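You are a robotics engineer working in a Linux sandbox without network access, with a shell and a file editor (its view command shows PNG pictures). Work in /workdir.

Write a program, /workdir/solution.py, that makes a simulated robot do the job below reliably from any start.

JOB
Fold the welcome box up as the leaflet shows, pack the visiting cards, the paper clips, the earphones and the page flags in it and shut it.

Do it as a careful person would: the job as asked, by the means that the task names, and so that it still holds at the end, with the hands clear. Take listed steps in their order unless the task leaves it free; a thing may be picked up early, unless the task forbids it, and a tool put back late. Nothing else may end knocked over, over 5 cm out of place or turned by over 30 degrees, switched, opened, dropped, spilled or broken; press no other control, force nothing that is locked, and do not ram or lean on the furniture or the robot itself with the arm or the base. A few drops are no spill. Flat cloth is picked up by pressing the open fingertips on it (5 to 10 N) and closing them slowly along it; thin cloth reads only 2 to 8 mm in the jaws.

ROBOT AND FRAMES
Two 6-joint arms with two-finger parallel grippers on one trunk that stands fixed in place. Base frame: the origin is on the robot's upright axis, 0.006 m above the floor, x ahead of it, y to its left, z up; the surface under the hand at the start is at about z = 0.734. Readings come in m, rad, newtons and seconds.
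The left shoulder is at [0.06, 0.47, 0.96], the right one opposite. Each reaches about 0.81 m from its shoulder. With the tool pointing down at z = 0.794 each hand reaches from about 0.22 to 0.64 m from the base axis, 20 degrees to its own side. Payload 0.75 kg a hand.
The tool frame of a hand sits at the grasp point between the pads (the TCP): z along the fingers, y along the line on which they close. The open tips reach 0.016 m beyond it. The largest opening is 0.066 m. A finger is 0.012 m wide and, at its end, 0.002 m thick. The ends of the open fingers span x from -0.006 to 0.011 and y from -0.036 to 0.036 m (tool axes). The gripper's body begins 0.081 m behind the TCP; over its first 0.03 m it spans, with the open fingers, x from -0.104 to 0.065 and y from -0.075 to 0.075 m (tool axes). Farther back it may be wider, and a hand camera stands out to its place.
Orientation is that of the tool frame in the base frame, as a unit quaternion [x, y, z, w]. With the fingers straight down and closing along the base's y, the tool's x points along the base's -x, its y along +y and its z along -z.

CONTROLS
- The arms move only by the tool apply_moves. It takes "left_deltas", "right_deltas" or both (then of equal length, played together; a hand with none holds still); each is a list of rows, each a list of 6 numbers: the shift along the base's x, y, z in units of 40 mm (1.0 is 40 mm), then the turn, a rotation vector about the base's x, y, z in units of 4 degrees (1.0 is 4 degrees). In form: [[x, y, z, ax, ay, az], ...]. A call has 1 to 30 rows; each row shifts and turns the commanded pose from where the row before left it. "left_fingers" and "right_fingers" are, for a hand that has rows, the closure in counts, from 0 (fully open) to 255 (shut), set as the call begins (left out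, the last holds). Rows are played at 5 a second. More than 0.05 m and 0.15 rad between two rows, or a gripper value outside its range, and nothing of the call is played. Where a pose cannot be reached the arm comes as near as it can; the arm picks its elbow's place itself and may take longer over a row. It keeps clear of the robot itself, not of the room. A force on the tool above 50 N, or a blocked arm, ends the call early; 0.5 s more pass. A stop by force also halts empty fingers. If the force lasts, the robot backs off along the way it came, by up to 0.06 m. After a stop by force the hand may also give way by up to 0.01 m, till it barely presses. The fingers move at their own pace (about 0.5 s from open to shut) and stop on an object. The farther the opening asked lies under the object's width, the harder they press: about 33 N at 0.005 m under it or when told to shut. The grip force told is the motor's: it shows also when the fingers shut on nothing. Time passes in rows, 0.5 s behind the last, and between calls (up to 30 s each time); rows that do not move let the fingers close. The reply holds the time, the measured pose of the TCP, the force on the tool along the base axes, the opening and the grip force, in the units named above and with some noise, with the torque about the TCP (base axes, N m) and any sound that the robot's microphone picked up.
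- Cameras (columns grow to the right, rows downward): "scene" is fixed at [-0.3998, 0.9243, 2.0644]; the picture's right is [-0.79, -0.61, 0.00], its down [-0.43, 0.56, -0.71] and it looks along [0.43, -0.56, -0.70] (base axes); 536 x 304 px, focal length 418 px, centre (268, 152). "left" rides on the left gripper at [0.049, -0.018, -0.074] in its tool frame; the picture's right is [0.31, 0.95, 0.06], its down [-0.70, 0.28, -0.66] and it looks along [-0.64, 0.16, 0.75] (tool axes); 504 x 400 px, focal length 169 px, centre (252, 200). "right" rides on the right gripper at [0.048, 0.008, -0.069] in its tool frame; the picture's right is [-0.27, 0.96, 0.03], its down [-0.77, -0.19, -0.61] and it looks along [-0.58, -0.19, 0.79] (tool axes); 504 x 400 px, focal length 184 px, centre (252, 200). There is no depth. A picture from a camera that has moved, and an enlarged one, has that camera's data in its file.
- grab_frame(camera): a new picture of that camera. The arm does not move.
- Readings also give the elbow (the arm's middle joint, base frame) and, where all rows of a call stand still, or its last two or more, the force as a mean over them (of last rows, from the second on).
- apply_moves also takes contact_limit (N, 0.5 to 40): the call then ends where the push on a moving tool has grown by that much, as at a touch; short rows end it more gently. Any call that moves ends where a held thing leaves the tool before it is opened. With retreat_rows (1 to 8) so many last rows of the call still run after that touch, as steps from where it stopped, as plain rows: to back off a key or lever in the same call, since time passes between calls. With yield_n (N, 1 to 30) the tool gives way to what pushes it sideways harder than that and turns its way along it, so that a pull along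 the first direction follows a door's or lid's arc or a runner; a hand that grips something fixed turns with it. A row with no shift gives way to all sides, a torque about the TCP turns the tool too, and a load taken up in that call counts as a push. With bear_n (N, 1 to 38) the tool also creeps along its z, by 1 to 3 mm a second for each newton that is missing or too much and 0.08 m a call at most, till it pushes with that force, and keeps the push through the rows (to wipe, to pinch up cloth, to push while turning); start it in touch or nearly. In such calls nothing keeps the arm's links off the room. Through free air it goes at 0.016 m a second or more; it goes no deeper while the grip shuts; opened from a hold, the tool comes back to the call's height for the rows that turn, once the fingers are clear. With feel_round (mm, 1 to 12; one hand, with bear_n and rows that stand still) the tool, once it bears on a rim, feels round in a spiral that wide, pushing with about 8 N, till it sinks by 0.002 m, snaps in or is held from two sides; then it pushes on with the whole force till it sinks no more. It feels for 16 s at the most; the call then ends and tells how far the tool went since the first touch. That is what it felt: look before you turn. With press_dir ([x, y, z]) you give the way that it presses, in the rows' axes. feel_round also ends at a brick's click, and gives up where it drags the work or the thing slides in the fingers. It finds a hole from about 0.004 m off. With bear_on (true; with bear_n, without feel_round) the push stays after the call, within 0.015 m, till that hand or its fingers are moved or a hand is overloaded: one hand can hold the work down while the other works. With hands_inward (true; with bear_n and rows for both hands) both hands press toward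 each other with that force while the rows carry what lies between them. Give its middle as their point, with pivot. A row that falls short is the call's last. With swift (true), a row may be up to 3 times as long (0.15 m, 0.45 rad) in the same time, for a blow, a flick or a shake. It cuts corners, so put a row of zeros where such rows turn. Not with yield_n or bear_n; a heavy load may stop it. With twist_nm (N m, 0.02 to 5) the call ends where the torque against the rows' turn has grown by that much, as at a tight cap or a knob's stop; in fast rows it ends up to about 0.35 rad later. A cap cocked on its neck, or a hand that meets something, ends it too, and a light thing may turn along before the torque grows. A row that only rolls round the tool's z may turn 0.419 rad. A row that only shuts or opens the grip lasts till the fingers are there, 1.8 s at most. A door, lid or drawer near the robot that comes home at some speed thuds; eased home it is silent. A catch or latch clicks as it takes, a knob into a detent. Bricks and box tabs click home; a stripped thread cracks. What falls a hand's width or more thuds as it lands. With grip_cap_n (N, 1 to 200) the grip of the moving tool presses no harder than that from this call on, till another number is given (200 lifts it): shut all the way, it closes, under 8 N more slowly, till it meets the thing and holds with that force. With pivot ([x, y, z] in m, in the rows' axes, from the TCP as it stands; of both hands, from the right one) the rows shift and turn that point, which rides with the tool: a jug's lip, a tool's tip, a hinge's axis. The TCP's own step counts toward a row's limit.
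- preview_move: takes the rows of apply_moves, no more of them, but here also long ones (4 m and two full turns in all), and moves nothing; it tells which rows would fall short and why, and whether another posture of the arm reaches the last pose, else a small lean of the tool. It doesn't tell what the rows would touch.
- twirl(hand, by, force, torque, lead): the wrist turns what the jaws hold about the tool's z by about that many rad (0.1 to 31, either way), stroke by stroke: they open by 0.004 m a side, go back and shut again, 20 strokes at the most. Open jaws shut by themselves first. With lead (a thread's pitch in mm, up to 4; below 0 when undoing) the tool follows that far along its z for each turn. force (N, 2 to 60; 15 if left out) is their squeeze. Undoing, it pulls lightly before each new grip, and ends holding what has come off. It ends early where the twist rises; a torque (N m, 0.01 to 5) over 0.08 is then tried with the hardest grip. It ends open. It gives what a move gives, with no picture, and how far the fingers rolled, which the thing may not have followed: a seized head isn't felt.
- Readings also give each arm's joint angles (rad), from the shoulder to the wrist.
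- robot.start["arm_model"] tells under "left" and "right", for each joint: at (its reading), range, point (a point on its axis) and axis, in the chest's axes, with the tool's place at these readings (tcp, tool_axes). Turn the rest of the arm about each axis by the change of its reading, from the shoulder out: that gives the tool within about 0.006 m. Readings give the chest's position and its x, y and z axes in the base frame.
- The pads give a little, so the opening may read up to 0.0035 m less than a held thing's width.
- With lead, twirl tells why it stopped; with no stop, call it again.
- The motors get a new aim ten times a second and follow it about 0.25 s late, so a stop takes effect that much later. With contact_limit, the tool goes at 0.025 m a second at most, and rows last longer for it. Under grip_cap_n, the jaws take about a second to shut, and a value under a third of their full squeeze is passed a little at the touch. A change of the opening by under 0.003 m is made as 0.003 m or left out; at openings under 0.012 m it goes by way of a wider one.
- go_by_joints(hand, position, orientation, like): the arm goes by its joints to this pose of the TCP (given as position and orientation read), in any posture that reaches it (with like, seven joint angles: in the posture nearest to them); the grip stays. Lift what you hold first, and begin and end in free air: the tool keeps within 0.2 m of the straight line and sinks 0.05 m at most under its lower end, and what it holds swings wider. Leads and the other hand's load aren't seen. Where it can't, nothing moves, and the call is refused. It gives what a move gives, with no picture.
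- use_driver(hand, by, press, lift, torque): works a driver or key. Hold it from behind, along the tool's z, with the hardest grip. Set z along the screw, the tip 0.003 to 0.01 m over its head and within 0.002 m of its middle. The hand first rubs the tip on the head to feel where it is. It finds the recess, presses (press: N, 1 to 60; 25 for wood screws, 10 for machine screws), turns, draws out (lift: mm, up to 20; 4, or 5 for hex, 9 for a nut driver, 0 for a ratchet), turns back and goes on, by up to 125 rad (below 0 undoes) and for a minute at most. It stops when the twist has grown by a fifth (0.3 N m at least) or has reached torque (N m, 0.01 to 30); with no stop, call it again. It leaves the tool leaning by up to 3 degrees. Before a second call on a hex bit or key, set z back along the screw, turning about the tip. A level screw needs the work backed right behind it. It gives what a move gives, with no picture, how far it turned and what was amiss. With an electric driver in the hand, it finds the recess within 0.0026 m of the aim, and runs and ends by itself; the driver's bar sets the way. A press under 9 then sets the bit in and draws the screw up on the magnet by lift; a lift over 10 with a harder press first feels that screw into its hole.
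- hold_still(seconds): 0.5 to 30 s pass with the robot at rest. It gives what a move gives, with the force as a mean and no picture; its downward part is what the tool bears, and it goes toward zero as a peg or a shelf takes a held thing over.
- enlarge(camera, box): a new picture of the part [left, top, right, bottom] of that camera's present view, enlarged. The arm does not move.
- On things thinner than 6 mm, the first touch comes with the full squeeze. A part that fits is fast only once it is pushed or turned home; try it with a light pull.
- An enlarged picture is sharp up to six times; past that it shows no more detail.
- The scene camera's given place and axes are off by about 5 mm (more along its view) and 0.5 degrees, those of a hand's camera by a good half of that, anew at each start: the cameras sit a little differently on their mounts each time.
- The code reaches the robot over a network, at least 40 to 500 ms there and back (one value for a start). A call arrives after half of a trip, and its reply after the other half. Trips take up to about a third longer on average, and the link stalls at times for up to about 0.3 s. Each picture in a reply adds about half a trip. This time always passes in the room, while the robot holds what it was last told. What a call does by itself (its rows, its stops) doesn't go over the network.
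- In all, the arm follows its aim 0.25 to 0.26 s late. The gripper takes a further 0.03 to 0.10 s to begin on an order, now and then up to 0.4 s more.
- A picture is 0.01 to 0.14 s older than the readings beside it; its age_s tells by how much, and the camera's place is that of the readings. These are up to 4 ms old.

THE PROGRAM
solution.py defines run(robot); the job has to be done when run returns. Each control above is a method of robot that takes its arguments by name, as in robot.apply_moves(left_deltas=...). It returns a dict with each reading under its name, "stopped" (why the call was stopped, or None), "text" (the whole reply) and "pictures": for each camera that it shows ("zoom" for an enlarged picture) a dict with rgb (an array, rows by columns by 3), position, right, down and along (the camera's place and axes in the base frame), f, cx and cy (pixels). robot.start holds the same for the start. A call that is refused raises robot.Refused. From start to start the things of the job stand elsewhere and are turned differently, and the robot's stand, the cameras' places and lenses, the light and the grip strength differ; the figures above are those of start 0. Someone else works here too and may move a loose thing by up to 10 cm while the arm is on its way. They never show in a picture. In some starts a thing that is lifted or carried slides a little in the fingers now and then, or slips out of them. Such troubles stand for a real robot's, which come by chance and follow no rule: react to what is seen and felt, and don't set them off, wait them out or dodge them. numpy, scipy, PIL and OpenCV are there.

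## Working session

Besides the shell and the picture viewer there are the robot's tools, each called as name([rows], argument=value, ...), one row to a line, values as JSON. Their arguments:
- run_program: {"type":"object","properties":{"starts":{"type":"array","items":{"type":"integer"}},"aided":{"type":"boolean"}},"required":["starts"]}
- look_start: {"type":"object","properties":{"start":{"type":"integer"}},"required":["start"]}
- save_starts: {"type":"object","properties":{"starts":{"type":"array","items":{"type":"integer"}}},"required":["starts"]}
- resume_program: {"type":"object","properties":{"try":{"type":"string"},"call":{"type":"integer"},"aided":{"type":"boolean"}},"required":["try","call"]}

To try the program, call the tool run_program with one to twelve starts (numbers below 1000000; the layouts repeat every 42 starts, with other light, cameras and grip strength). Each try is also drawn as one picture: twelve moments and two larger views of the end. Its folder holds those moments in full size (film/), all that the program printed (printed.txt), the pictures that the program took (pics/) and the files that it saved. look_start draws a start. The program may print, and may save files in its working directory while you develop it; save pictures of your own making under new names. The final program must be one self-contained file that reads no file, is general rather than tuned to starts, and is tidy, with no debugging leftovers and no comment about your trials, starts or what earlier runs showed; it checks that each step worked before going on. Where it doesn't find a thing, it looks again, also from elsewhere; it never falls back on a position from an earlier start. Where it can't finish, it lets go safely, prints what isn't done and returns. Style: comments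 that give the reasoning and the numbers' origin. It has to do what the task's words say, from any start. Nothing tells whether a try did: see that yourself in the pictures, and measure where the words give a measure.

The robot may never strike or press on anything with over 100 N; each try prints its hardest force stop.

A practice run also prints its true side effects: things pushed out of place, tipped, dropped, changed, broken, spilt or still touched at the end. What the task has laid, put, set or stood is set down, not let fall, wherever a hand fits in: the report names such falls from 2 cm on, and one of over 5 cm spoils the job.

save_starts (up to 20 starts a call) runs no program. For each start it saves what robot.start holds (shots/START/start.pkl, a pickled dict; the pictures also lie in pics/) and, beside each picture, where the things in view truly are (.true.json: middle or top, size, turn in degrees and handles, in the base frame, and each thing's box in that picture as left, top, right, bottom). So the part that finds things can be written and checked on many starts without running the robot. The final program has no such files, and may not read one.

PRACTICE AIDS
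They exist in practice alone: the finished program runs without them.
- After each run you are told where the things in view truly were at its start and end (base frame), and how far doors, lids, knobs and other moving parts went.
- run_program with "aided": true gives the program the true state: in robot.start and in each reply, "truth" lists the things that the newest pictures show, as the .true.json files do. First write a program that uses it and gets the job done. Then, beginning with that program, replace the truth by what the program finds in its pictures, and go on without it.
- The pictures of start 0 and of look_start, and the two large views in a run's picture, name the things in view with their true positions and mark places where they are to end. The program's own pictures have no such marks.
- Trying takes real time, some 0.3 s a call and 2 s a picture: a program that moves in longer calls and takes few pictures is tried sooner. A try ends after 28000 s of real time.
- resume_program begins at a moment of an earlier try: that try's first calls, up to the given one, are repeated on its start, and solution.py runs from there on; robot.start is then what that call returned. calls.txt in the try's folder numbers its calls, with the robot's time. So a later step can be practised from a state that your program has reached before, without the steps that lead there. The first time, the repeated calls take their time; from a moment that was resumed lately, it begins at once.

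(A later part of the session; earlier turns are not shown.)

```bash
cd /workdir && cat src/b_vision.py
```

```text
# ======================================================================== the blank
# The box's frame: origin on the table under the middle of the base, +y toward the lid, +x away from the robot.

CARD = 3.0      # thickness
# A panel of the flat blank hangs on `parent` by a crease that lies `crease` mm out along `out`.
# The outlines are measured from pictures of the blank, rectified to the table.
Panel = namedtuple('Panel', 'parent out crease outline')


def both_halves(*half):
    """A symmetric outline from its half at +x."""
    return [*half, *[(-x, y) for x, y in half[::-1]]]


def blank():
    """All panels, each after its parent; one of a pair is named with its side."""
    panels = {
        'base': Panel(None, -EY, -81.5, both_halves((86.5, -81.6), (86.5, 81.5))),
        'front wall': Panel('base', -EY, 81.6, both_halves((88.5, -130.9), (88.5, -81.6))),
        'wall top': Panel('front wall', -EY, 130.9, both_halves((84.0, -137.4), (84.0, -130.9))),
        'inner wall': Panel('wall top', -EY, 137.4, both_halves((81.0, -184.3), (84.0, -137.4))),
        'back wall': Panel('base', EY, 81.5, both_halves((86.7, 81.5), (86.7, 130.6))),
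        'lid': Panel('back wall', EY, 130.6, both_halves((82.8, 130.6), (82.8, 283.5))),
        'flap': Panel('lid', EY, 283.5, both_halves((77.0, 283.5), (65.2, 325.5)))}
    paired = {
        'side': Panel('base', EX, 86.5, [(86.5, -79), (135.8, -79), (135.8, 79), (86.5, 79)]),
        'front ear': Panel('side', -EY, 78.0, [(90.2, -78), (90.2, -138), (123.5, -138), (133.8, -118), (133.8, -78)]),
        'back ear': Panel('side', EY, 78.0, [(90.2, 78), (90.2, 134.7), (123.5, 134.7), (133.8, 114.7), (133.8, 78)]),
        'tab': Panel('inner wall', -EY, 184.3, [(30, -184.3), (32, -187.3), (62.5, -187.3), (65.5, -184.3)]),
        'wing': Panel('lid', EX, 82.0, [(82, 137.5), (90, 139), (98, 144.7), (107.3, 154.6), (115.2, 166.5),
                                        (123.3, 183), (123.3, 262), (82, 278.4)])}
    for name, (parent, out, crease, outline) in paired.items():
        for side in (1, -1):      # far and near
            panels[name, side] = Panel((parent, side) if parent in paired else parent, out * [side, 1, 1], crease,
                                       [(side * x, y) for x, y in outline])
    return {name: panel._replace(outline=np.pad(panel.outline, ((0, 0), (0, 1)))) for name, panel in panels.items()}


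def rim_of(outline, step=5.0):
    """Points along a convex outline, and the way out of it at each."""
    points, normals = [], []
    for a, b in zip(outline, np.roll(outline, -1, axis=0)):
        count, normal = int(norm(b - a) / step), unit(np.cross(b - a, EZ))
        points += [a + (b - a) * (i + 0.5) / count for i in range(count)]
        normals += [normal * np.sign(normal @ (a - outline.mean(0)))] * count
    return np.array(points), np.array(normals)


def face_of(outline, step=15.0):
    """A grid of points inside an outline."""
    grid = [(x, y, 0.0) for x in np.arange(-135 + step / 2, 135, step) for y in np.arange(-178, 325, step)]
    return np.reshape([p for p in grid if cv2.pointPolygonTest(np.float32(outline[:, :2]), p[:2], False) > 0], (-1, 3))


BLANK = blank()
SIDE_WALLS, FRONT_EARS, BACK_EARS = ([(kind, side) for side in (-1, 1)] for kind in ('side', 'front ear', 'back ear'))
FRONT_WALLS = ['front wall', 'wall top', 'inner wall']
RIMS = {name: rim_of(panel.outline) for name, panel in BLANK.items()}
FACES = {name: face_of(panel.outline) for name, panel in BLANK.items()}


def folded(angles, points):
    """Where each panel's points get to when the creases are bent by `angles`; z counts from the card's middle."""
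    poses = {None: (np.eye(3), CARD / 2 * EZ)}
    for name, panel in BLANK.items():
        axes, origin = poses[panel.parent]
        if angles.get(name):
            bend, pivot = turn(np.cross(panel.out, EZ), angles[name]), panel.crease * panel.out
            axes, origin = axes @ bend, origin + axes @ (pivot - bend @ pivot)
        poses[name] = axes, origin
    return np.concatenate([own @ poses[name][0].T + poses[name][1] for name, own in points.items()], axis=-2)


# ======================================================================== seeing

def white_of(picture):
    """A camera's colour cast: the table and the walls are nearly grey, and they are the palest things in view."""
    colours = picture['rgb'].reshape(-1, 3) + 3.0
    white = np.median(colours[colours.min(1) >= np.percentile(colours.min(1), 75)], axis=0)
    return white / white[1]


class View:
    """A picture, freed of its colour cast, and the true place of its camera."""

    def __init__(self, picture, white, arm=None):
        self.colour = cv2.GaussianBlur(np.float32((picture['rgb'] + 3.0) / white), (0, 0), 0.7)
        self.colour /= np.percentile(self.colour[..., 0], 85)       # the table, or the card, comes to about 1
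        self.focal, self.centre = picture['f'], np.array([picture['cx'], picture['cy']]) - 0.5
        (self.place, self.axes), self.arm = camera_pose(picture), arm
        if arm:
            axes = self.axes @ arm.mount[1].T
            self.q = joint_angles(arm.side, self.place - axes @ arm.mount[0], axes)
            self.correct()

    def correct(self):
        """Places a hand's camera by the arm's present calibration."""
        (tcp, axes), mount, seat = self.arm.true_pose(self.q), self.arm.mount, self.arm.seat
        self.place, self.axes = tcp + axes @ (mount[0] + seat[:3]), axes @ spin(seat[3:]) @ mount[1]

    def depth(self, points):
        return (points - self.place) @ self.axes[:, 2]

    def pixels(self, points):
        seen = (points - self.place) @ self.axes
        return self.centre + self.focal * seen[..., :2] / np.maximum(seen[..., 2:], 1.0)

    def card(self, darkest=-1.0):
        """+1 where the picture shows brown card, -1 where it shows something else, 0 where it is dark (an arm)."""
        red, green, blue = np.log(cv2.GaussianBlur(self.colour, (0, 0), 1.0)).transpose(2, 0, 1)
        # Against the table, the card has 9 to 21 % more red than green and 16 to 46 % more green than blue.
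        brown = (red - blue > 0.17) & (red - green > 0.03) & (red - green < 0.4)
        return np.float32(np.where(brown, 1.0 * (red > darkest), -1.0 * (red > -0.75)))

    def cuts(self):
        """From 0 to 1, how much each pixel looks like a cut edge of the card, with its dark and light flutes."""
        contrast = cv2.morphologyEx(np.log(self.colour[..., 2]), cv2.MORPH_GRADIENT, np.ones((3, 3)))
        # The black arms also make sharp edges; unlike the flutes, they are dark over more than a few pixels.
        arms = cv2.dilate(cv2.erode(np.uint8(self.colour[..., 0] < 0.3), np.ones((4, 4))), np.ones((11, 11)))
        return np.float32((contrast / 0.35).clip(0, 1) * (cv2.dilate(self.card(), np.ones((5, 5))) > 0) * (arms == 0))

    def table(self):
        """1 where the picture shows bare table: grey, light and even."""
        colour = np.log(cv2.GaussianBlur(self.colour, (0, 0), 1.5))
        steps = cv2.morphologyEx(colour[..., 1], cv2.MORPH_GRADIENT, np.ones((5, 5)))
        return np.float32((np.ptp(colour, axis=2) < 0.15) & (colour[..., 1] > -0.75) & (steps < 0.08))


def sample(image, pixels):
    """The image at a 2-D array of pixels; 0 outside it."""
    return cv2.remap(image, np.float32(np.clip(pixels, -9, 9999)), None, cv2.INTER_LINEAR)


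def search(score, middle, span, count=4000):
    """The best place within middle +- span and its score, by ever finer random samples round the best so far."""
    rng, span = np.random.default_rng(0), np.array(span, float)
    samples = middle + span * rng.uniform(-1, 1, (count, len(span)))
    jitter = span / count ** (1 / np.count_nonzero(span))
    for kept in (40, 20, 10):
        best = samples[np.argsort(-score(samples))[:kept]]
        samples = np.vstack([best, best.repeat(1000 // kept, axis=0) + jitter * rng.normal(size=(1000, len(span)))])
        samples, jitter = np.clip(samples, middle - span, middle + span), jitter / 2
    scores = score(samples)
    return samples[scores.argmax()], scores.max()


def placed(points, poses):
    """Points (or one set for each pose) laid at each of some level poses (x, y, yaw)."""
    x, y, yaw = poses.T[:3, :, None]
    u, v, z = np.moveaxis(points, -1, 0)
    return np.stack(np.broadcast_arrays(x + cos(yaw) * u - sin(yaw) * v, y + sin(yaw) * u + cos(yaw) * v, z), axis=-1)


def locate_box(views, frame, angles, span, count=4000):
    """Roughly, the frame within `span` (x, y, yaw) of `frame` in which the box covers most card and least else."""
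    points, masks = folded(angles, FACES), [view.card() for view in views]

    def score(poses):
        laid = frame.to_base(placed(points, poses))
        return sum(sample(mask, view.pixels(laid)).mean(1) for view, mask in zip(views, masks)) / len(views)

    return frame.moved(*search(score, ZERO, span, count)[0])


def silhouette(view, rim):
    """1 where the box should be in a picture; `rim` begins with its rim points on both faces of the card."""
    covered = np.zeros(view.colour.shape[:2], np.float32)
    for own in np.split(rim[:2], np.cumsum([len(points) for points, _ in RIMS.values()])[:-1], axis=1):
        in_front = own[view.depth(own) > 30]
        if len(in_front):
            cv2.fillConvexPoly(covered, cv2.convexHull(np.int32(np.round(view.pixels(in_front)))), 1.0)
    return covered


def card_edges(view, rim, reach):
    """Looks across the box's expected silhouette for the step from card to table.

    `rim` holds each rim point on the card's upper and lower face, a little along the edge and a little inward.
    Gives which points were found, on which face, where in the picture, and the picture's way across the edge.
    """
    upper, lower, ahead, inward = view.pixels(rim)
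    along = (ahead - upper) / np.maximum(norm(ahead - upper, axis=1), 1e-9)[:, None]
    across = along[:, ::-1] * [1, -1]
    across *= np.sign(((upper - inward) * across).sum(1))[:, None]
    face = (((lower - upper) * across).sum(1) > 0).astype(int)
    expected, in_front = np.where(face[:, None], lower, upper), view.depth(rim[0]) > 30
    free = np.flatnonzero(in_front & (sample(silhouette(view, rim), (expected + 2.5 * across)[None])[0] < 0.5))
    # Profiles in half pixels, with 3 pixels more at each end to judge the colours on both sides.
    # A dark background is an arm more often than the floor, so it is trusted only once the fit is close.
    darkest, reach = 0.33 * (reach > 4), np.clip(reach * view.focal / view.depth(rim[0, free]), 2, 40)[:, None]
    offsets = np.arange(-43, 43.1, 0.5)
    profile = sum(sample(view.colour, (expected + k * along)[free, None] + offsets[:, None] * across[free, None])
                  for k in (-1, 0, 1)) / 3
    brown, light = np.log((profile[..., 0] + 0.01) / (profile[..., 2] + 0.01)), ndimage.minimum_filter1d(profile[..., 0], 13)
    slope = ndimage.gaussian_filter1d(profile[..., 2] - profile[..., 0], 1.5, order=1)
    inside, outside = np.roll(brown, 6, axis=1), np.roll(brown, -6, axis=1)
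    # Brown inside and grey outside, by the limits of View.card(); what is redder than 1.0 is a pack.
    fitting = ((inside - outside > 0.15) & (inside > 0.17) & (inside < 1.0) & (outside < 0.2)
               & (light > darkest) & (abs(offsets) <= reach))
    merit = slope * fitting * np.exp(-0.5 * (offsets / reach) ** 2)
    rows = np.flatnonzero(merit.max(1) > 0.004)
    peak, found = merit[rows].argmax(1), free[rows]
    # A parabola through the steepest sample and its neighbours places the edge between the samples.
    before, top, after = (slope[rows, peak + k] for k in (-1, 0, 1))
    offset = offsets[peak] + 0.5 * np.clip((before - after) / (2 * (before - 2 * top + after) - 1e-9), -1, 1)
    return found, face[found], expected[found] + offset[:, None] * across[found], across[found]


# The rim points as card_edges() wants them.
RIM_MARKS = {name: np.array([points + CARD / 2 * EZ, points - CARD / 2 * EZ, points + CARD / 2 * EZ + np.cross(EZ, normals),
                             points + CARD / 2 * EZ - normals]) for name, (points, normals) in RIMS.items()}
# `points` is how many edge points lie on the fitted silhouette, and `share` what part they are of all that were found.
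Fit = namedtuple('Fit', 'shift swing angles covariance points share')


def fit_box(views, frame, angles, spread, loose=(), reaches=(12, 8, 5, 3, 2)):
    """Fits the box's silhouette to some pictures: its shift and turn (rad) in `frame`, and the `loose` creases.

    `spread` is how far each of these may be expected to be off, and `reaches` how far (mm) each round looks for edges.
    """
    spread = np.array(spread, float)

    def bent(x):
        return {**angles, **{name: angles.get(name, 0) + more for name, more in zip(loose, x[6:])}}

    def rim(x):
        return frame.to_base(folded(bent(x), RIM_MARKS) @ spin(x[3:6]).T + x[:3])

    def misses(x):
        """How far each edge point that was found lies from the silhouette, in mm."""
        marks = rim(x)
        return np.concatenate([((view.pixels(marks[face, found]) - seen) * across).sum(1) * view.depth(marks[0, found]) / view.focal
                               for view, (found, face, seen, across) in zip(views, edges)])

    x = np.zeros(len(spread))
    for reach in reaches:
        edges = [card_edges(view, rim(x), reach) for view in views]
        slopes = np.transpose([(misses(x + step) - misses(x)) / step.sum() for step in np.diag(spread / 1000)])
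        for _ in range(3):      # Gauss-Newton steps in which far-off points count for little
            miss = misses(x)
            weighted = slopes.T / ((reach / 4) ** 2 + miss ** 2)
            covariance = np.linalg.inv(weighted @ slopes + np.diag(spread ** -2))
            x = x - covariance @ (weighted @ miss + x / spread ** 2)
    near = abs(misses(x)) < 1.5
    return Fit(x[:3], x[3:6], bent(x), covariance, near.sum(), near.sum() / max(len(near), 1))


def scan_creases(views, frame, angles, names):
    """Three distinct bends of one crease, or of two in a row, at which the cut edges of what hangs on them are seen best."""
    hanging, steps = [names[0]], np.arange(-8.0, 116.0, 2 * len(names))
    for other, panel in BLANK.items():
        if panel.parent in hanging:
            hanging.append(other)
    free = {name: RIMS[name][0][RIMS[name][1] @ BLANK[name].out > -0.9] for name in hanging}
    samples = np.array(list(product(steps, repeat=len(names))))
    edges = np.array([folded({**angles, **dict(zip(names, bends))}, free) for bends in samples])
    scores = sum((sample(view.cuts(), view.pixels(frame.to_base(edges))) ** 2).mean(1) for view in views) * (edges[..., 2].min(1) > -2)
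    for _ in range(3):
        best = samples[scores.argmax()]
        scores = scores - (abs(samples - best).max(1) < 15)
        yield dict(zip(names, best))


def card_covered(views, frame, angles):
    """How many more pixels of card than of other things the box's silhouette covers."""
    rim = frame.to_base(folded(angles, RIM_MARKS))
    return sum((view.card() * silhouette(view, rim)).sum() for view in views)


# The four packs' sizes along and across the jaws, and their heights; each is up to 9 % larger or smaller.
PACKS = {'visiting cards': (92.0, 56.5, 20.0), 'page flags': (45.0, 55.0, 18.0),
         'earphones': (69.5, 49.5, 22.5), 'paper clips': (62.5, 42.0, 20.5)}
# A pack as it is seen: `frame` lies under its middle.
Pack = namedtuple('Pack', 'name frame size score')
CONVINCING = 0.58       # a pack in plain view scores 0.7 or more, and a block of its colour 0.55 at most


def print_pattern(name, x, y):
    """The two lines of print on a pack's top, blurred; x and y count from its middle, in parts of its size.

    Their places and weights are measured from pictures of the packs, rectified to their tops.
    """
    u, v = (y, x) if name == 'page flags' else (x, y)
    half, weight = {'visiting cards': (0.32, 0.75), 'page flags': (0.36, 0.7),
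                    'earphones': (0.36, 0.5), 'paper clips': (0.35, 0.6)}[name]
    lines = (0.2, 0.42, 1.0), (-0.205, half, weight)
    pattern = sum(weight * np.exp(-0.5 * ((v - middle) / 0.07) ** 2) * ((half - abs(u)) / 0.1 + 0.5).clip(0, 1)
                  for middle, half, weight in lines)
    return np.float32((pattern - pattern.mean()) / pattern.std())


def pack_looks(view, name, distance):
    """Three images: where a pack's colour is, one that steps down by 1 at its rim, and one in which its print stands out."""
    red, green, blue = colour = np.log(view.colour).transpose(2, 0, 1)
    darkest, lightest, white, scale = colour.min(0), colour.max(0), name == 'visiting cards', view.focal / distance
    # The cards' pack is white, the flags' green, the earphones' black and the clips' red.
    likeness = {'visiting cards': np.minimum(darkest + 1.0, 0.3 + darkest - lightest) / 0.1, 'page flags': (green - red) / 0.4,
                'earphones': np.minimum((-0.45 - lightest) / 0.5, (0.5 + darkest - lightest) / 0.15),
                'paper clips': (red - green - 0.25) / 0.5}[name].clip(0, 1)
    # A line of print is under 14 mm high, and blurred by 2 mm its letters run together.
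    line = np.ones([int(7 * scale) * 2 + 3] * 2)
    ink = cv2.GaussianBlur(cv2.morphologyEx(-darkest if white else darkest / 2, cv2.MORPH_TOPHAT, line), (0, 0), 2 * scale)
    # In shadow the white pack is as grey as the table, and only some 10 % lighter than its own sides.
    return likeness, darkest / 0.1 if white else likeness, ink


def print_match(covariance, variance, colour):
    """The correlation with the print, allowing for a grain of 1.5 %, as far as it lies on the right colour."""
    return covariance / np.sqrt(abs(variance) + 0.015 ** 2) * (colour / 0.65).clip(0, 1)


def scan_for_print(looks, name, frame, span):
    """Tries every place within +- `span` of `frame` in steps of 2 mm and 12 degrees; gives the best."""
    size, best = np.array(PACKS[name]), []
    # 0.23 steps for each mm of a side make the pattern end just inside the rim.
    grid = [np.arange(-int(0.23 * side), int(0.23 * side) + 1) * 2 / side for side in size[:2]]
    pattern = print_pattern(name, *np.meshgrid(*grid))
    window = pattern.shape[::-1]
    for yaw in range(-84, 96, 12):
        x, y = (np.arange(-half, half, 2.0) for half in abs(turn(EZ, yaw)[:2, :2]) @ span + size[:2] / 2)
        points, scores = placed(np.dstack(np.meshgrid(x, y, size[2])), np.array([(0, 0, yaw)])), 0
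        for view, colour, _, ink in looks:
            pixels = view.pixels(frame.to_base(points))
            colour, ink = sample(colour, pixels), sample(ink, pixels)
            covariance = np.maximum(*[cv2.filter2D(ink, -1, either / pattern.size) for either in (pattern, pattern[::-1, ::-1])])
            scores = scores + print_match(covariance, cv2.blur(ink ** 2, window) - cv2.blur(ink, window) ** 2, cv2.blur(colour, window))
        scores = np.where((abs(points[..., :2]) <= span).all(2), scores, -9)
        best.append((scores.max(), *points.reshape(-1, 3)[scores.argmax(), :2], yaw))
    return frame.moved(*max(best)[1:])


def find_pack(views, name, frame, span):
    """The likeliest place of a pack near `frame`: it has its print on top, and its colour ends at all four sides.

    Blocks of the same colours lie about, but they are smaller and carry no print.
    """
    size = np.array(PACKS[name])
    looks = [(view, *pack_looks(view, name, view.place[2] - frame.origin[2])) for view in views]
    frame, out = scan_for_print(looks, name, frame, span), np.repeat([EX, EY, -EX, -EY], 6, axis=0)
    rim = (out + np.tile(np.linspace(-0.8, 0.8, 6), 4)[:, None] * np.cross(EZ, out)) / 2
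    top = np.array([(x, y, 1.0) for x in np.linspace(-0.46, 0.46, 16) for y in np.linspace(-0.42, 0.42, 14)])
    pattern = print_pattern(name, top[:, 0], top[:, 1])

    def evidence(poses, view, colour, steps, ink):
        def at(image, points):
            return sample(image, view.pixels(frame.to_base(placed(points, poses))))

        sizes = size * np.insert(poses[:, None, 3:], 2, 1, axis=2)
        foot, ink = placed(rim * sizes, poses), at(ink, top * sizes)
        # Where the camera sees a side face, the colour ends at the foot; white sides are as grey as the table.
        facing = ((frame.from_base(view.place) - foot) * (placed(rim * sizes + out, poses) - foot)).sum(2, keepdims=True) > 0
        edge = rim * sizes + size[2] * EZ * ((name == 'visiting cards') | ~facing)
        # The offset of 99 makes a step that reaches outside the picture count as none.
        ends = np.mean([(at(steps + 99, edge - margin * out) - at(steps - 99, edge + margin * out) - 198).clip(0, 1)
                        for margin in (1, 3)], axis=(0, 2))
        covariance = np.maximum(ink @ pattern, ink @ pattern[::-1]) / len(top)
        return print_match(covariance, ink.var(1), at(colour, top[::5] * sizes).mean(1)) * (0.5 + 0.5 * ends)

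    def score(poses):
        return np.mean([evidence(poses, *look) for look in looks], axis=0)

    # The scan may have taken a side face for one of the lines, which puts it up to 26 mm off.
    rough, _ = search(score, [0, 0, 0, 1, 1], (26, 26, 8, 0, 0), 1500)
    best, merit = search(score, rough, (3, 3, 4, 0.12, 0.12), 500)
    return Pack(name, frame.moved(*best[:3]), size * [*best[3:], 1], merit)
```

run_program(starts=[64,66,72])

```text
start 64: the program ran to its end; ended at 2102 s after 966 calls; force stops 0; side effects: none; picture: runs/087_start64/film.png
truly, at the start (base frame, m): welcome box middle [0.432, 0.004, 0.746], turned -12.0 degrees; visiting cards middle [0.409, -0.303, 0.754], turned 120.0 degrees; welcome box inside top [0.432, 0.006, 0.747], turned -12.0 degrees; paper clips middle [0.41, 0.373, 0.755], turned 4.0 degrees; earphones middle [0.712, -0.364, 0.756], turned 122.0 degrees; page flags middle [0.605, 0.355, 0.753], turned 161.0 degrees; welcome box inner wall middle [0.399, -0.154, 0.746], turned to 0.0 degrees (shut 90.0, open 0.0); welcome box wall top middle [0.404, -0.127, 0.746], turned to -0.0 degrees (shut 90.0, open 0.0); welcome box left lid wing middle [0.376, 0.231, 0.746], turned to 0.0 degrees (shut 90.0, open 0.0); welcome box front wall middle [0.41, -0.1, 0.746], turned to -0.0 degrees (shut 90.0, open 0.0); welcome box left back ear middle [0.344, 0.13, 0.746], turned to 0.0 degrees (shut 90.0, open 0.0); welcome box lid middle [0.474, 0.207, 0.746], turned to 0.0 degrees (shut 90.0, open 0.0); welcome box left front ear middle [0.301, -0.078, 0.746], turned to -0.0 degrees (shut 90.0, open 0.0); welcome box right front ear middle [0.518, -0.124, 0.746], turned to -0.0 degrees (shut 90.0,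 open 0.0); welcome box back wall middle [0.453, 0.108, 0.746], turned to -0.0 degrees (shut 90.0, open 0.0); welcome box lid flap middle [0.494, 0.301, 0.746], turned to 0.0 degrees (shut 90.0, open 0.0)
truly, at the end (base frame, m): welcome box middle [0.408, -0.011, 0.746], turned 0.0 degrees; visiting cards middle [0.434, -0.034, 0.757], turned -1.0 degrees; welcome box inside top [0.408, -0.01, 0.747], turned 0.0 degrees; paper clips middle [0.37, 0.035, 0.758], turned 179.0 degrees; earphones middle [0.444, 0.035, 0.759], turned 177.0 degrees; page flags middle [0.36, -0.034, 0.756], turned -91.0 degrees; fuse module middle [0.413, 0.611, 0.762], turned -90.0 degrees; fuse block middle [0.332, 0.608, 0.754], turned -97.0 degrees; mains module middle [0.579, 0.573, 0.762], turned -68.0 degrees; end block middle [0.364, 0.681, 0.759], turned -128.0 degrees; welcome box wall top middle [0.408, -0.09, 0.795], turned to 89.8 degrees (shut 90.0, open 0.0); welcome box front wall middle [0.408, -0.093, 0.77], turned to 89.4 degrees (shut 90.0, open 0.0); welcome box inner wall middle [0.408, -0.086, 0.771], turned to 89.4 degrees (shut 90.0, open 0.0); welcome box lid flap middle [0.408, -0.081, 0.774], turned to 86.7 degrees (shut 90.0, open 0.0); welcome box back wall middle [0.409, 0.071, 0.77], turned to 87.4 degrees (shut 90.0, open 0.0); welcome box left back ear middle [0.349, 0.068, 0.771], turned to 89.4 degrees (shut 90.0, open 0.0)
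truly, parts that move: welcome box inner wall turns from 90 (shut) to 0 (open) degrees: 0 at the start, -0.6 to 113 on the way, 89.4 at the end; welcome box wall top turns from 90 (shut) to 0 (open) degrees: -0 at the start, -0 to 97.9 on the way, 89.8 at the end; welcome box left lid wing turns from 90 (shut) to 0 (open) degrees: 0 at the start, 0 to 151.5 on the way, 90.5 at the end; welcome box front wall turns from 90 (shut) to 0 (open) degrees: -0 at the start, -0 to 94.7 on the way, 89.4 at the end; welcome box left back ear turns from 90 (shut) to 0 (open) degrees: 0 at the start, 0 to 147.2 on the way, 89.4 at the end; welcome box lid turns from 90 (shut) to 0 (open) degrees: 0 at the start, -1.2 to 92.9 on the way, 92.9 at the end; welcome box left front ear turns from 90 (shut) to 0 (open) degrees: -0 at the start, -10.6 to 146 on the way, 89.6 at the end; welcome box right front ear turns from 90 (shut) to 0 (open) degrees: -0 at the start, -0 to 143.8 on the way, 89.6 at the end
The box is folded, packed and shut.

start 66: the program ran to its end; ended at 1970 s after 895 calls; force stops 0; side effects: none; picture: runs/087_start66/film.png
truly, at the start (base frame, m): welcome box middle [0.34, -0.078, 0.732], turned -4.0 degrees; visiting cards middle [0.569, 0.331, 0.741], turned -62.0 degrees; welcome box inside top [0.341, -0.076, 0.733], turned -4.0 degrees; paper clips middle [0.362, -0.44, 0.739], turned -129.0 degrees; earphones middle [0.649, 0.151, 0.741], turned 5.0 degrees; page flags middle [0.475, -0.369, 0.74], turned -25.0 degrees; welcome box lid middle [0.354, 0.129, 0.732], turned to 0.0 degrees (shut 90.0, open 0.0); welcome box right lid wing middle [0.455, 0.125, 0.732], turned to 0.0 degrees (shut 90.0, open 0.0);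 welcome box back wall middle [0.347, 0.028, 0.732], turned to -0.0 degrees (shut 90.0, open 0.0); welcome box right back ear middle [0.458, 0.02, 0.732], turned to 0.0 degrees (shut 90.0, open 0.0); welcome box lid flap middle [0.36, 0.225, 0.732], turned to 0.0 degrees (shut 90.0, open 0.0); welcome box left lid wing middle [0.254, 0.138, 0.732], turned to 0.0 degrees (shut 90.0, open 0.0); welcome box left back ear middle [0.237, 0.035, 0.732], turned to 0.0 degrees (shut 90.0, open 0.0); welcome box right side middle [0.451, -0.085, 0.732], turned to 0.0 degrees (shut 90.0, open 0.0); welcome box right front ear middle [0.444, -0.193, 0.732], turned to -0.0 degrees (shut 90.0, open 0.0); welcome box inner wall middle [0.33, -0.239, 0.732], turned to 0.0 degrees (shut 90.0, open 0.0)
truly, at the end (base frame, m): welcome box middle [0.41, -0.001, 0.732], turned 2.0 degrees; visiting cards middle [0.431, 0.039, 0.744], turned 1.0 degrees; paper clips middle [0.373, -0.031, 0.742], turned 2.0 degrees; earphones middle [0.444, -0.024, 0.744], turned 1.0 degrees; fuse module middle [0.44, 0.46, 0.748], turned -116.0 degrees; fuse carrier middle [0.309, 0.493, 0.751], turned -140.0 degrees; fuse block middle [0.309, 0.493, 0.74], turned -140.0 degrees; end block middle [0.362, 0.616, 0.744], turned -80.0 degrees; mains module middle [0.599, 0.454, 0.748], turned -93.0 degrees; mains module middle [0.585, 0.563, 0.748], turned -115.0 degrees; welcome box wall top middle [0.412, -0.079, 0.781], turned to 89.2 degrees (shut 90.0, open 0.0); welcome box front wall middle [0.412, -0.083, 0.756], turned to 89.4 degrees (shut 90.0, open 0.0); welcome box back wall middle [0.407, 0.082, 0.756], turned to 87.4 degrees (shut 90.0, open 0.0); welcome box inner wall middle [0.412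, -0.075, 0.757], turned to 90.0 degrees (shut 90.0, open 0.0); welcome box lid flap middle [0.412, -0.071, 0.761], turned to 87.2 degrees (shut 90.0, open 0.0); welcome box right back ear middle [0.466, 0.08, 0.756], turned to 89.4 degrees (shut 90.0, open 0.0)
truly, parts that move: welcome box lid turns from 90 (shut) to 0 (open) degrees: 0 at the start, -1.6 to 92.3 on the way, 92.3 at the end; welcome box right lid wing turns from 90 (shut) to 0 (open) degrees: 0 at the start, 0 to 156.3 on the way, 93.6 at the end; welcome box back wall turns from 90 (shut) to 0 (open) degrees: -0 at the start, -0.7 to 90.6 on the way, 87.4 at the end; welcome box right back ear turns from 90 (shut) to 0 (open) degrees: 0 at the start, 0 to 148.3 on the way, 89.4 at the end; welcome box lid flap turns from 90 (shut) to 0 (open) degrees: 0 at the start, 0 to 118.4 on the way, 87.2 at the end; welcome box left lid wing turns from 90 (shut) to 0 (open) degrees: 0 at the start, 0 to 152.4 on the way, 91.1 at the end; welcome box left back ear turns from 90 (shut) to 0 (open) degrees: 0 at the start, 0 to 148.8 on the way, 89.7 at the end; welcome box right side turns from 90 (shut) to 0 (open) degrees: 0 at the start, 0 to 133.3 on the way, 89.5 at the end
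The box is folded, packed and shut.

start 72: the program ran to its end; ended at 2226 s after 917 calls; force stops 0; side effects: none; picture: runs/087_start72/film.png
truly, at the start (base frame, m): welcome box middle [0.397, -0.142, 0.747], turned -17.0 degrees; visiting cards middle [0.628, 0.216, 0.755], turned 101.0 degrees; welcome box inside top [0.397, -0.141, 0.748], turned -17.0 degrees; paper clips middle [0.329, -0.489, 0.756], turned 72.0 degrees; earphones middle [0.315, 0.275, 0.757], turned -91.0 degrees; page flags middle [0.416, -0.426, 0.754], turned -45.0 degrees; welcome box right front ear middle [0.471, -0.278, 0.747], turned to -0.0 degrees (shut 90.0, open 0.0); welcome box inner wall middle [0.349, -0.297, 0.747], turned to 0.0 degrees (shut 90.0, open 0.0); welcome box wall top middle [0.357, -0.27, 0.747], turned to -0.0 degrees (shut 90.0, open 0.0); welcome box front wall middle [0.365, -0.244, 0.747], turned to -0.0 degrees (shut 90.0, open 0.0); welcome box left back ear middle [0.322, -0.009, 0.747], turned to 0.0 degrees (shut 90.0, open 0.0); welcome box left lid wing middle [0.362, 0.089, 0.747], turned to 0.0 degrees (shut 90.0, open 0.0); welcome box right side middle [0.503, -0.175, 0.747], turned to 0.0 degrees (shut 90.0, open 0.0); welcome box left side middle [0.291, -0.109, 0.747], turned to 0.0 degrees (shut 90.0, open 0.0); welcome box back wall middle [0.428, -0.041, 0.747], turned to -0.0 degrees (shut 90.0, open 0.0); welcome box left front ear middle [0.259, -0.212, 0.747], turned to -0.0 degrees (shut 90.0, open 0.0)
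truly, at the end (base frame, m): welcome box middle [0.408, -0.004, 0.747], turned -1.0 degrees; visiting cards middle [0.384, -0.024, 0.758], turned 179.0 degrees; paper clips middle [0.374, 0.043, 0.759], turned 179.0 degrees; earphones middle [0.447, 0.036, 0.76], turned 178.0 degrees; page flags middle [0.456, -0.028, 0.757], turned 90.0 degrees; fuse carrier middle [0.388, 0.448, 0.766], turned -64.0 degrees; fuse block middle [0.388, 0.448, 0.755], turned -64.0 degrees; mains module middle [0.484, 0.452, 0.763], turned -44.0 degrees; mains module middle [0.529, 0.524, 0.763], turned -103.0 degrees; welcome box wall top middle [0.406, -0.083, 0.796], turned to 89.9 degrees (shut 90.0, open 0.0); welcome box front wall middle [0.406, -0.086, 0.772], turned to 89.4 degrees (shut 90.0, open 0.0); welcome box inner wall middle [0.406, -0.079, 0.772], turned to 89.3 degrees (shut 90.0, open 0.0); welcome box back wall middle [0.41, 0.079, 0.772], turned to 87.4 degrees (shut 90.0, open 0.0); welcome box left back ear middle [0.351, 0.076, 0.771], turned to 89.4 degrees (shut 90.0, open 0.0); welcome box right back ear middle [0.469, 0.073, 0.772], turned to 89.4 degrees (shut 90.0, open 0.0); welcome box leaflet middle [0.707, -0.131, 0.878], turned -88.0 degrees
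truly, parts that move: welcome box right front ear turns from 90 (shut) to 0 (open) degrees: -0 at the start, -13.8 to 146.2 on the way, 89.6 at the end; welcome box inner wall turns from 90 (shut) to 0 (open) degrees: 0 at the start, -0.4 to 111.3 on the way, 89.3 at the end; welcome box wall top turns from 90 (shut) to 0 (open) degrees: -0 at the start, -0 to 98 on the way, 89.9 at the end; welcome box front wall turns from 90 (shut) to 0 (open) degrees: -0 at the start, -0 to 96 on the way, 89.4 at the end; welcome box left back ear turns from 90 (shut) to 0 (open) degrees: 0 at the start, 0 to 145 on the way, 89.4 at the end; welcome box left lid wing turns from 90 (shut) to 0 (open) degrees: 0 at the start, 0 to 153.5 on the way, 91.8 at the end; welcome box right side turns from 90 (shut) to 0 (open) degrees: 0 at the start, 0 to 131.5 on the way, 89.8 at the end; welcome box left side turns from 90 (shut) to 0 (open) degrees: 0 at the start, 0 to 132.1 on the way, 90 at the end
The box is folded, packed and shut.
```

View /workdir/runs/087_start66/film.png

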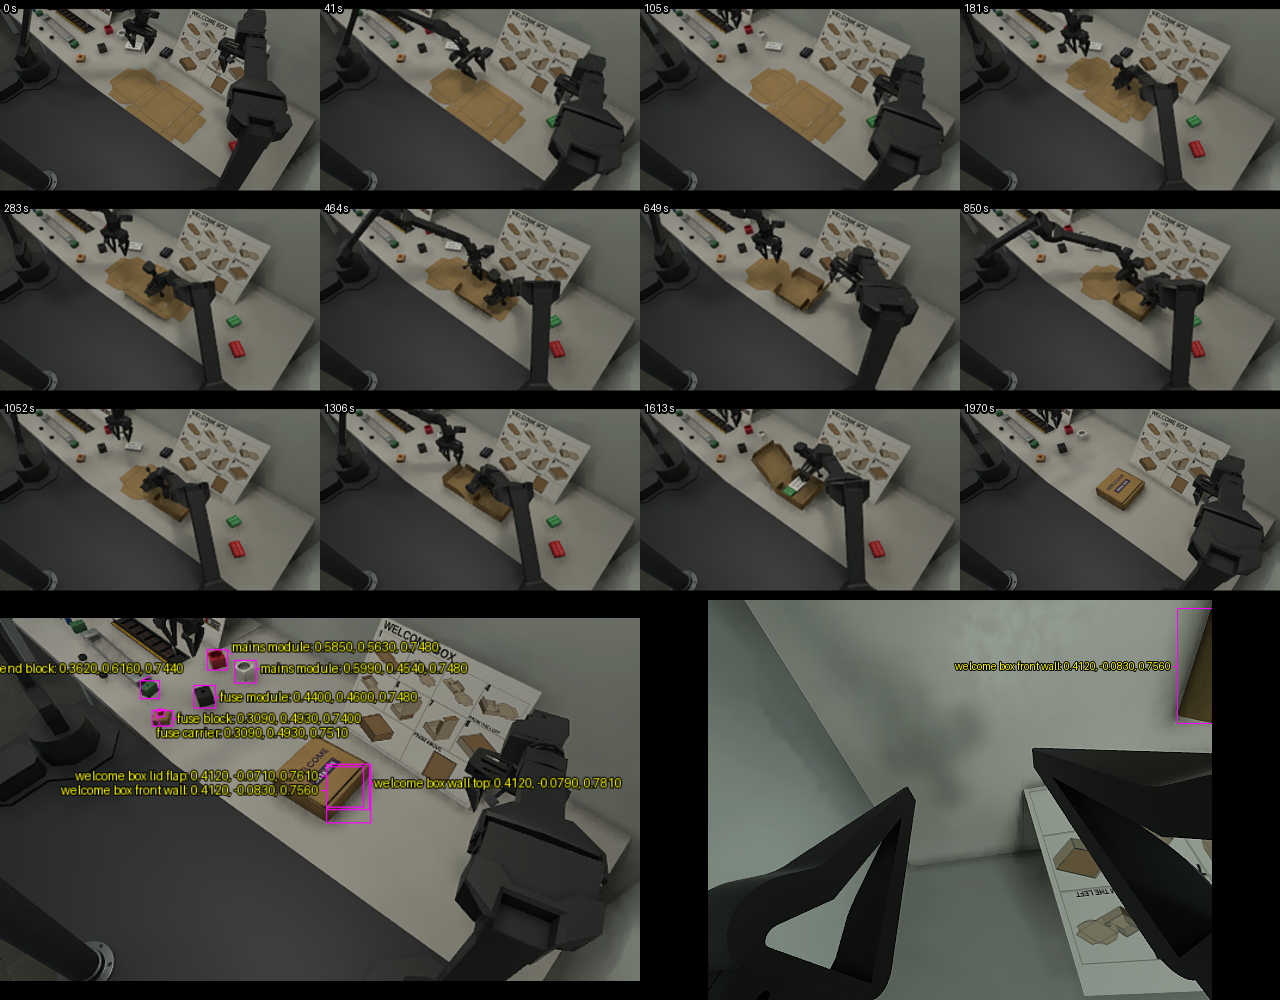

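```bash
cd /workdir; ls runs/087_start66 runs/087_start66/film; ls runs/087_start66/pics | tail -20; md5sum solution.py; cp solution.py final_087.py
```

```text
runs/087_start66:
calls.txt
film
film.png
pics
printed.txt
solution.py

runs/087_start66/film:
00_0s.png
01_41s.png
02_105s.png
03_181s.png
04_283s.png
05_464s.png
06_649s.png
07_850s.png
08_1052s.png
09_1306s.png
10_1613s.png
11_1970s.png
875_right.json
875_right.png
877_right.json
877_right.png
880_right.json
880_right.png
882_right.json
882_right.png
894_right.json
894_right.png
909_right.json
909_right.png
911_right.json
911_right.png
932_right.json
932_right.png
939_right.json
939_right.png
950_right.json
950_right.png
c966ce24bf7fadb6a96c52eaefa7d623  solution.py
```

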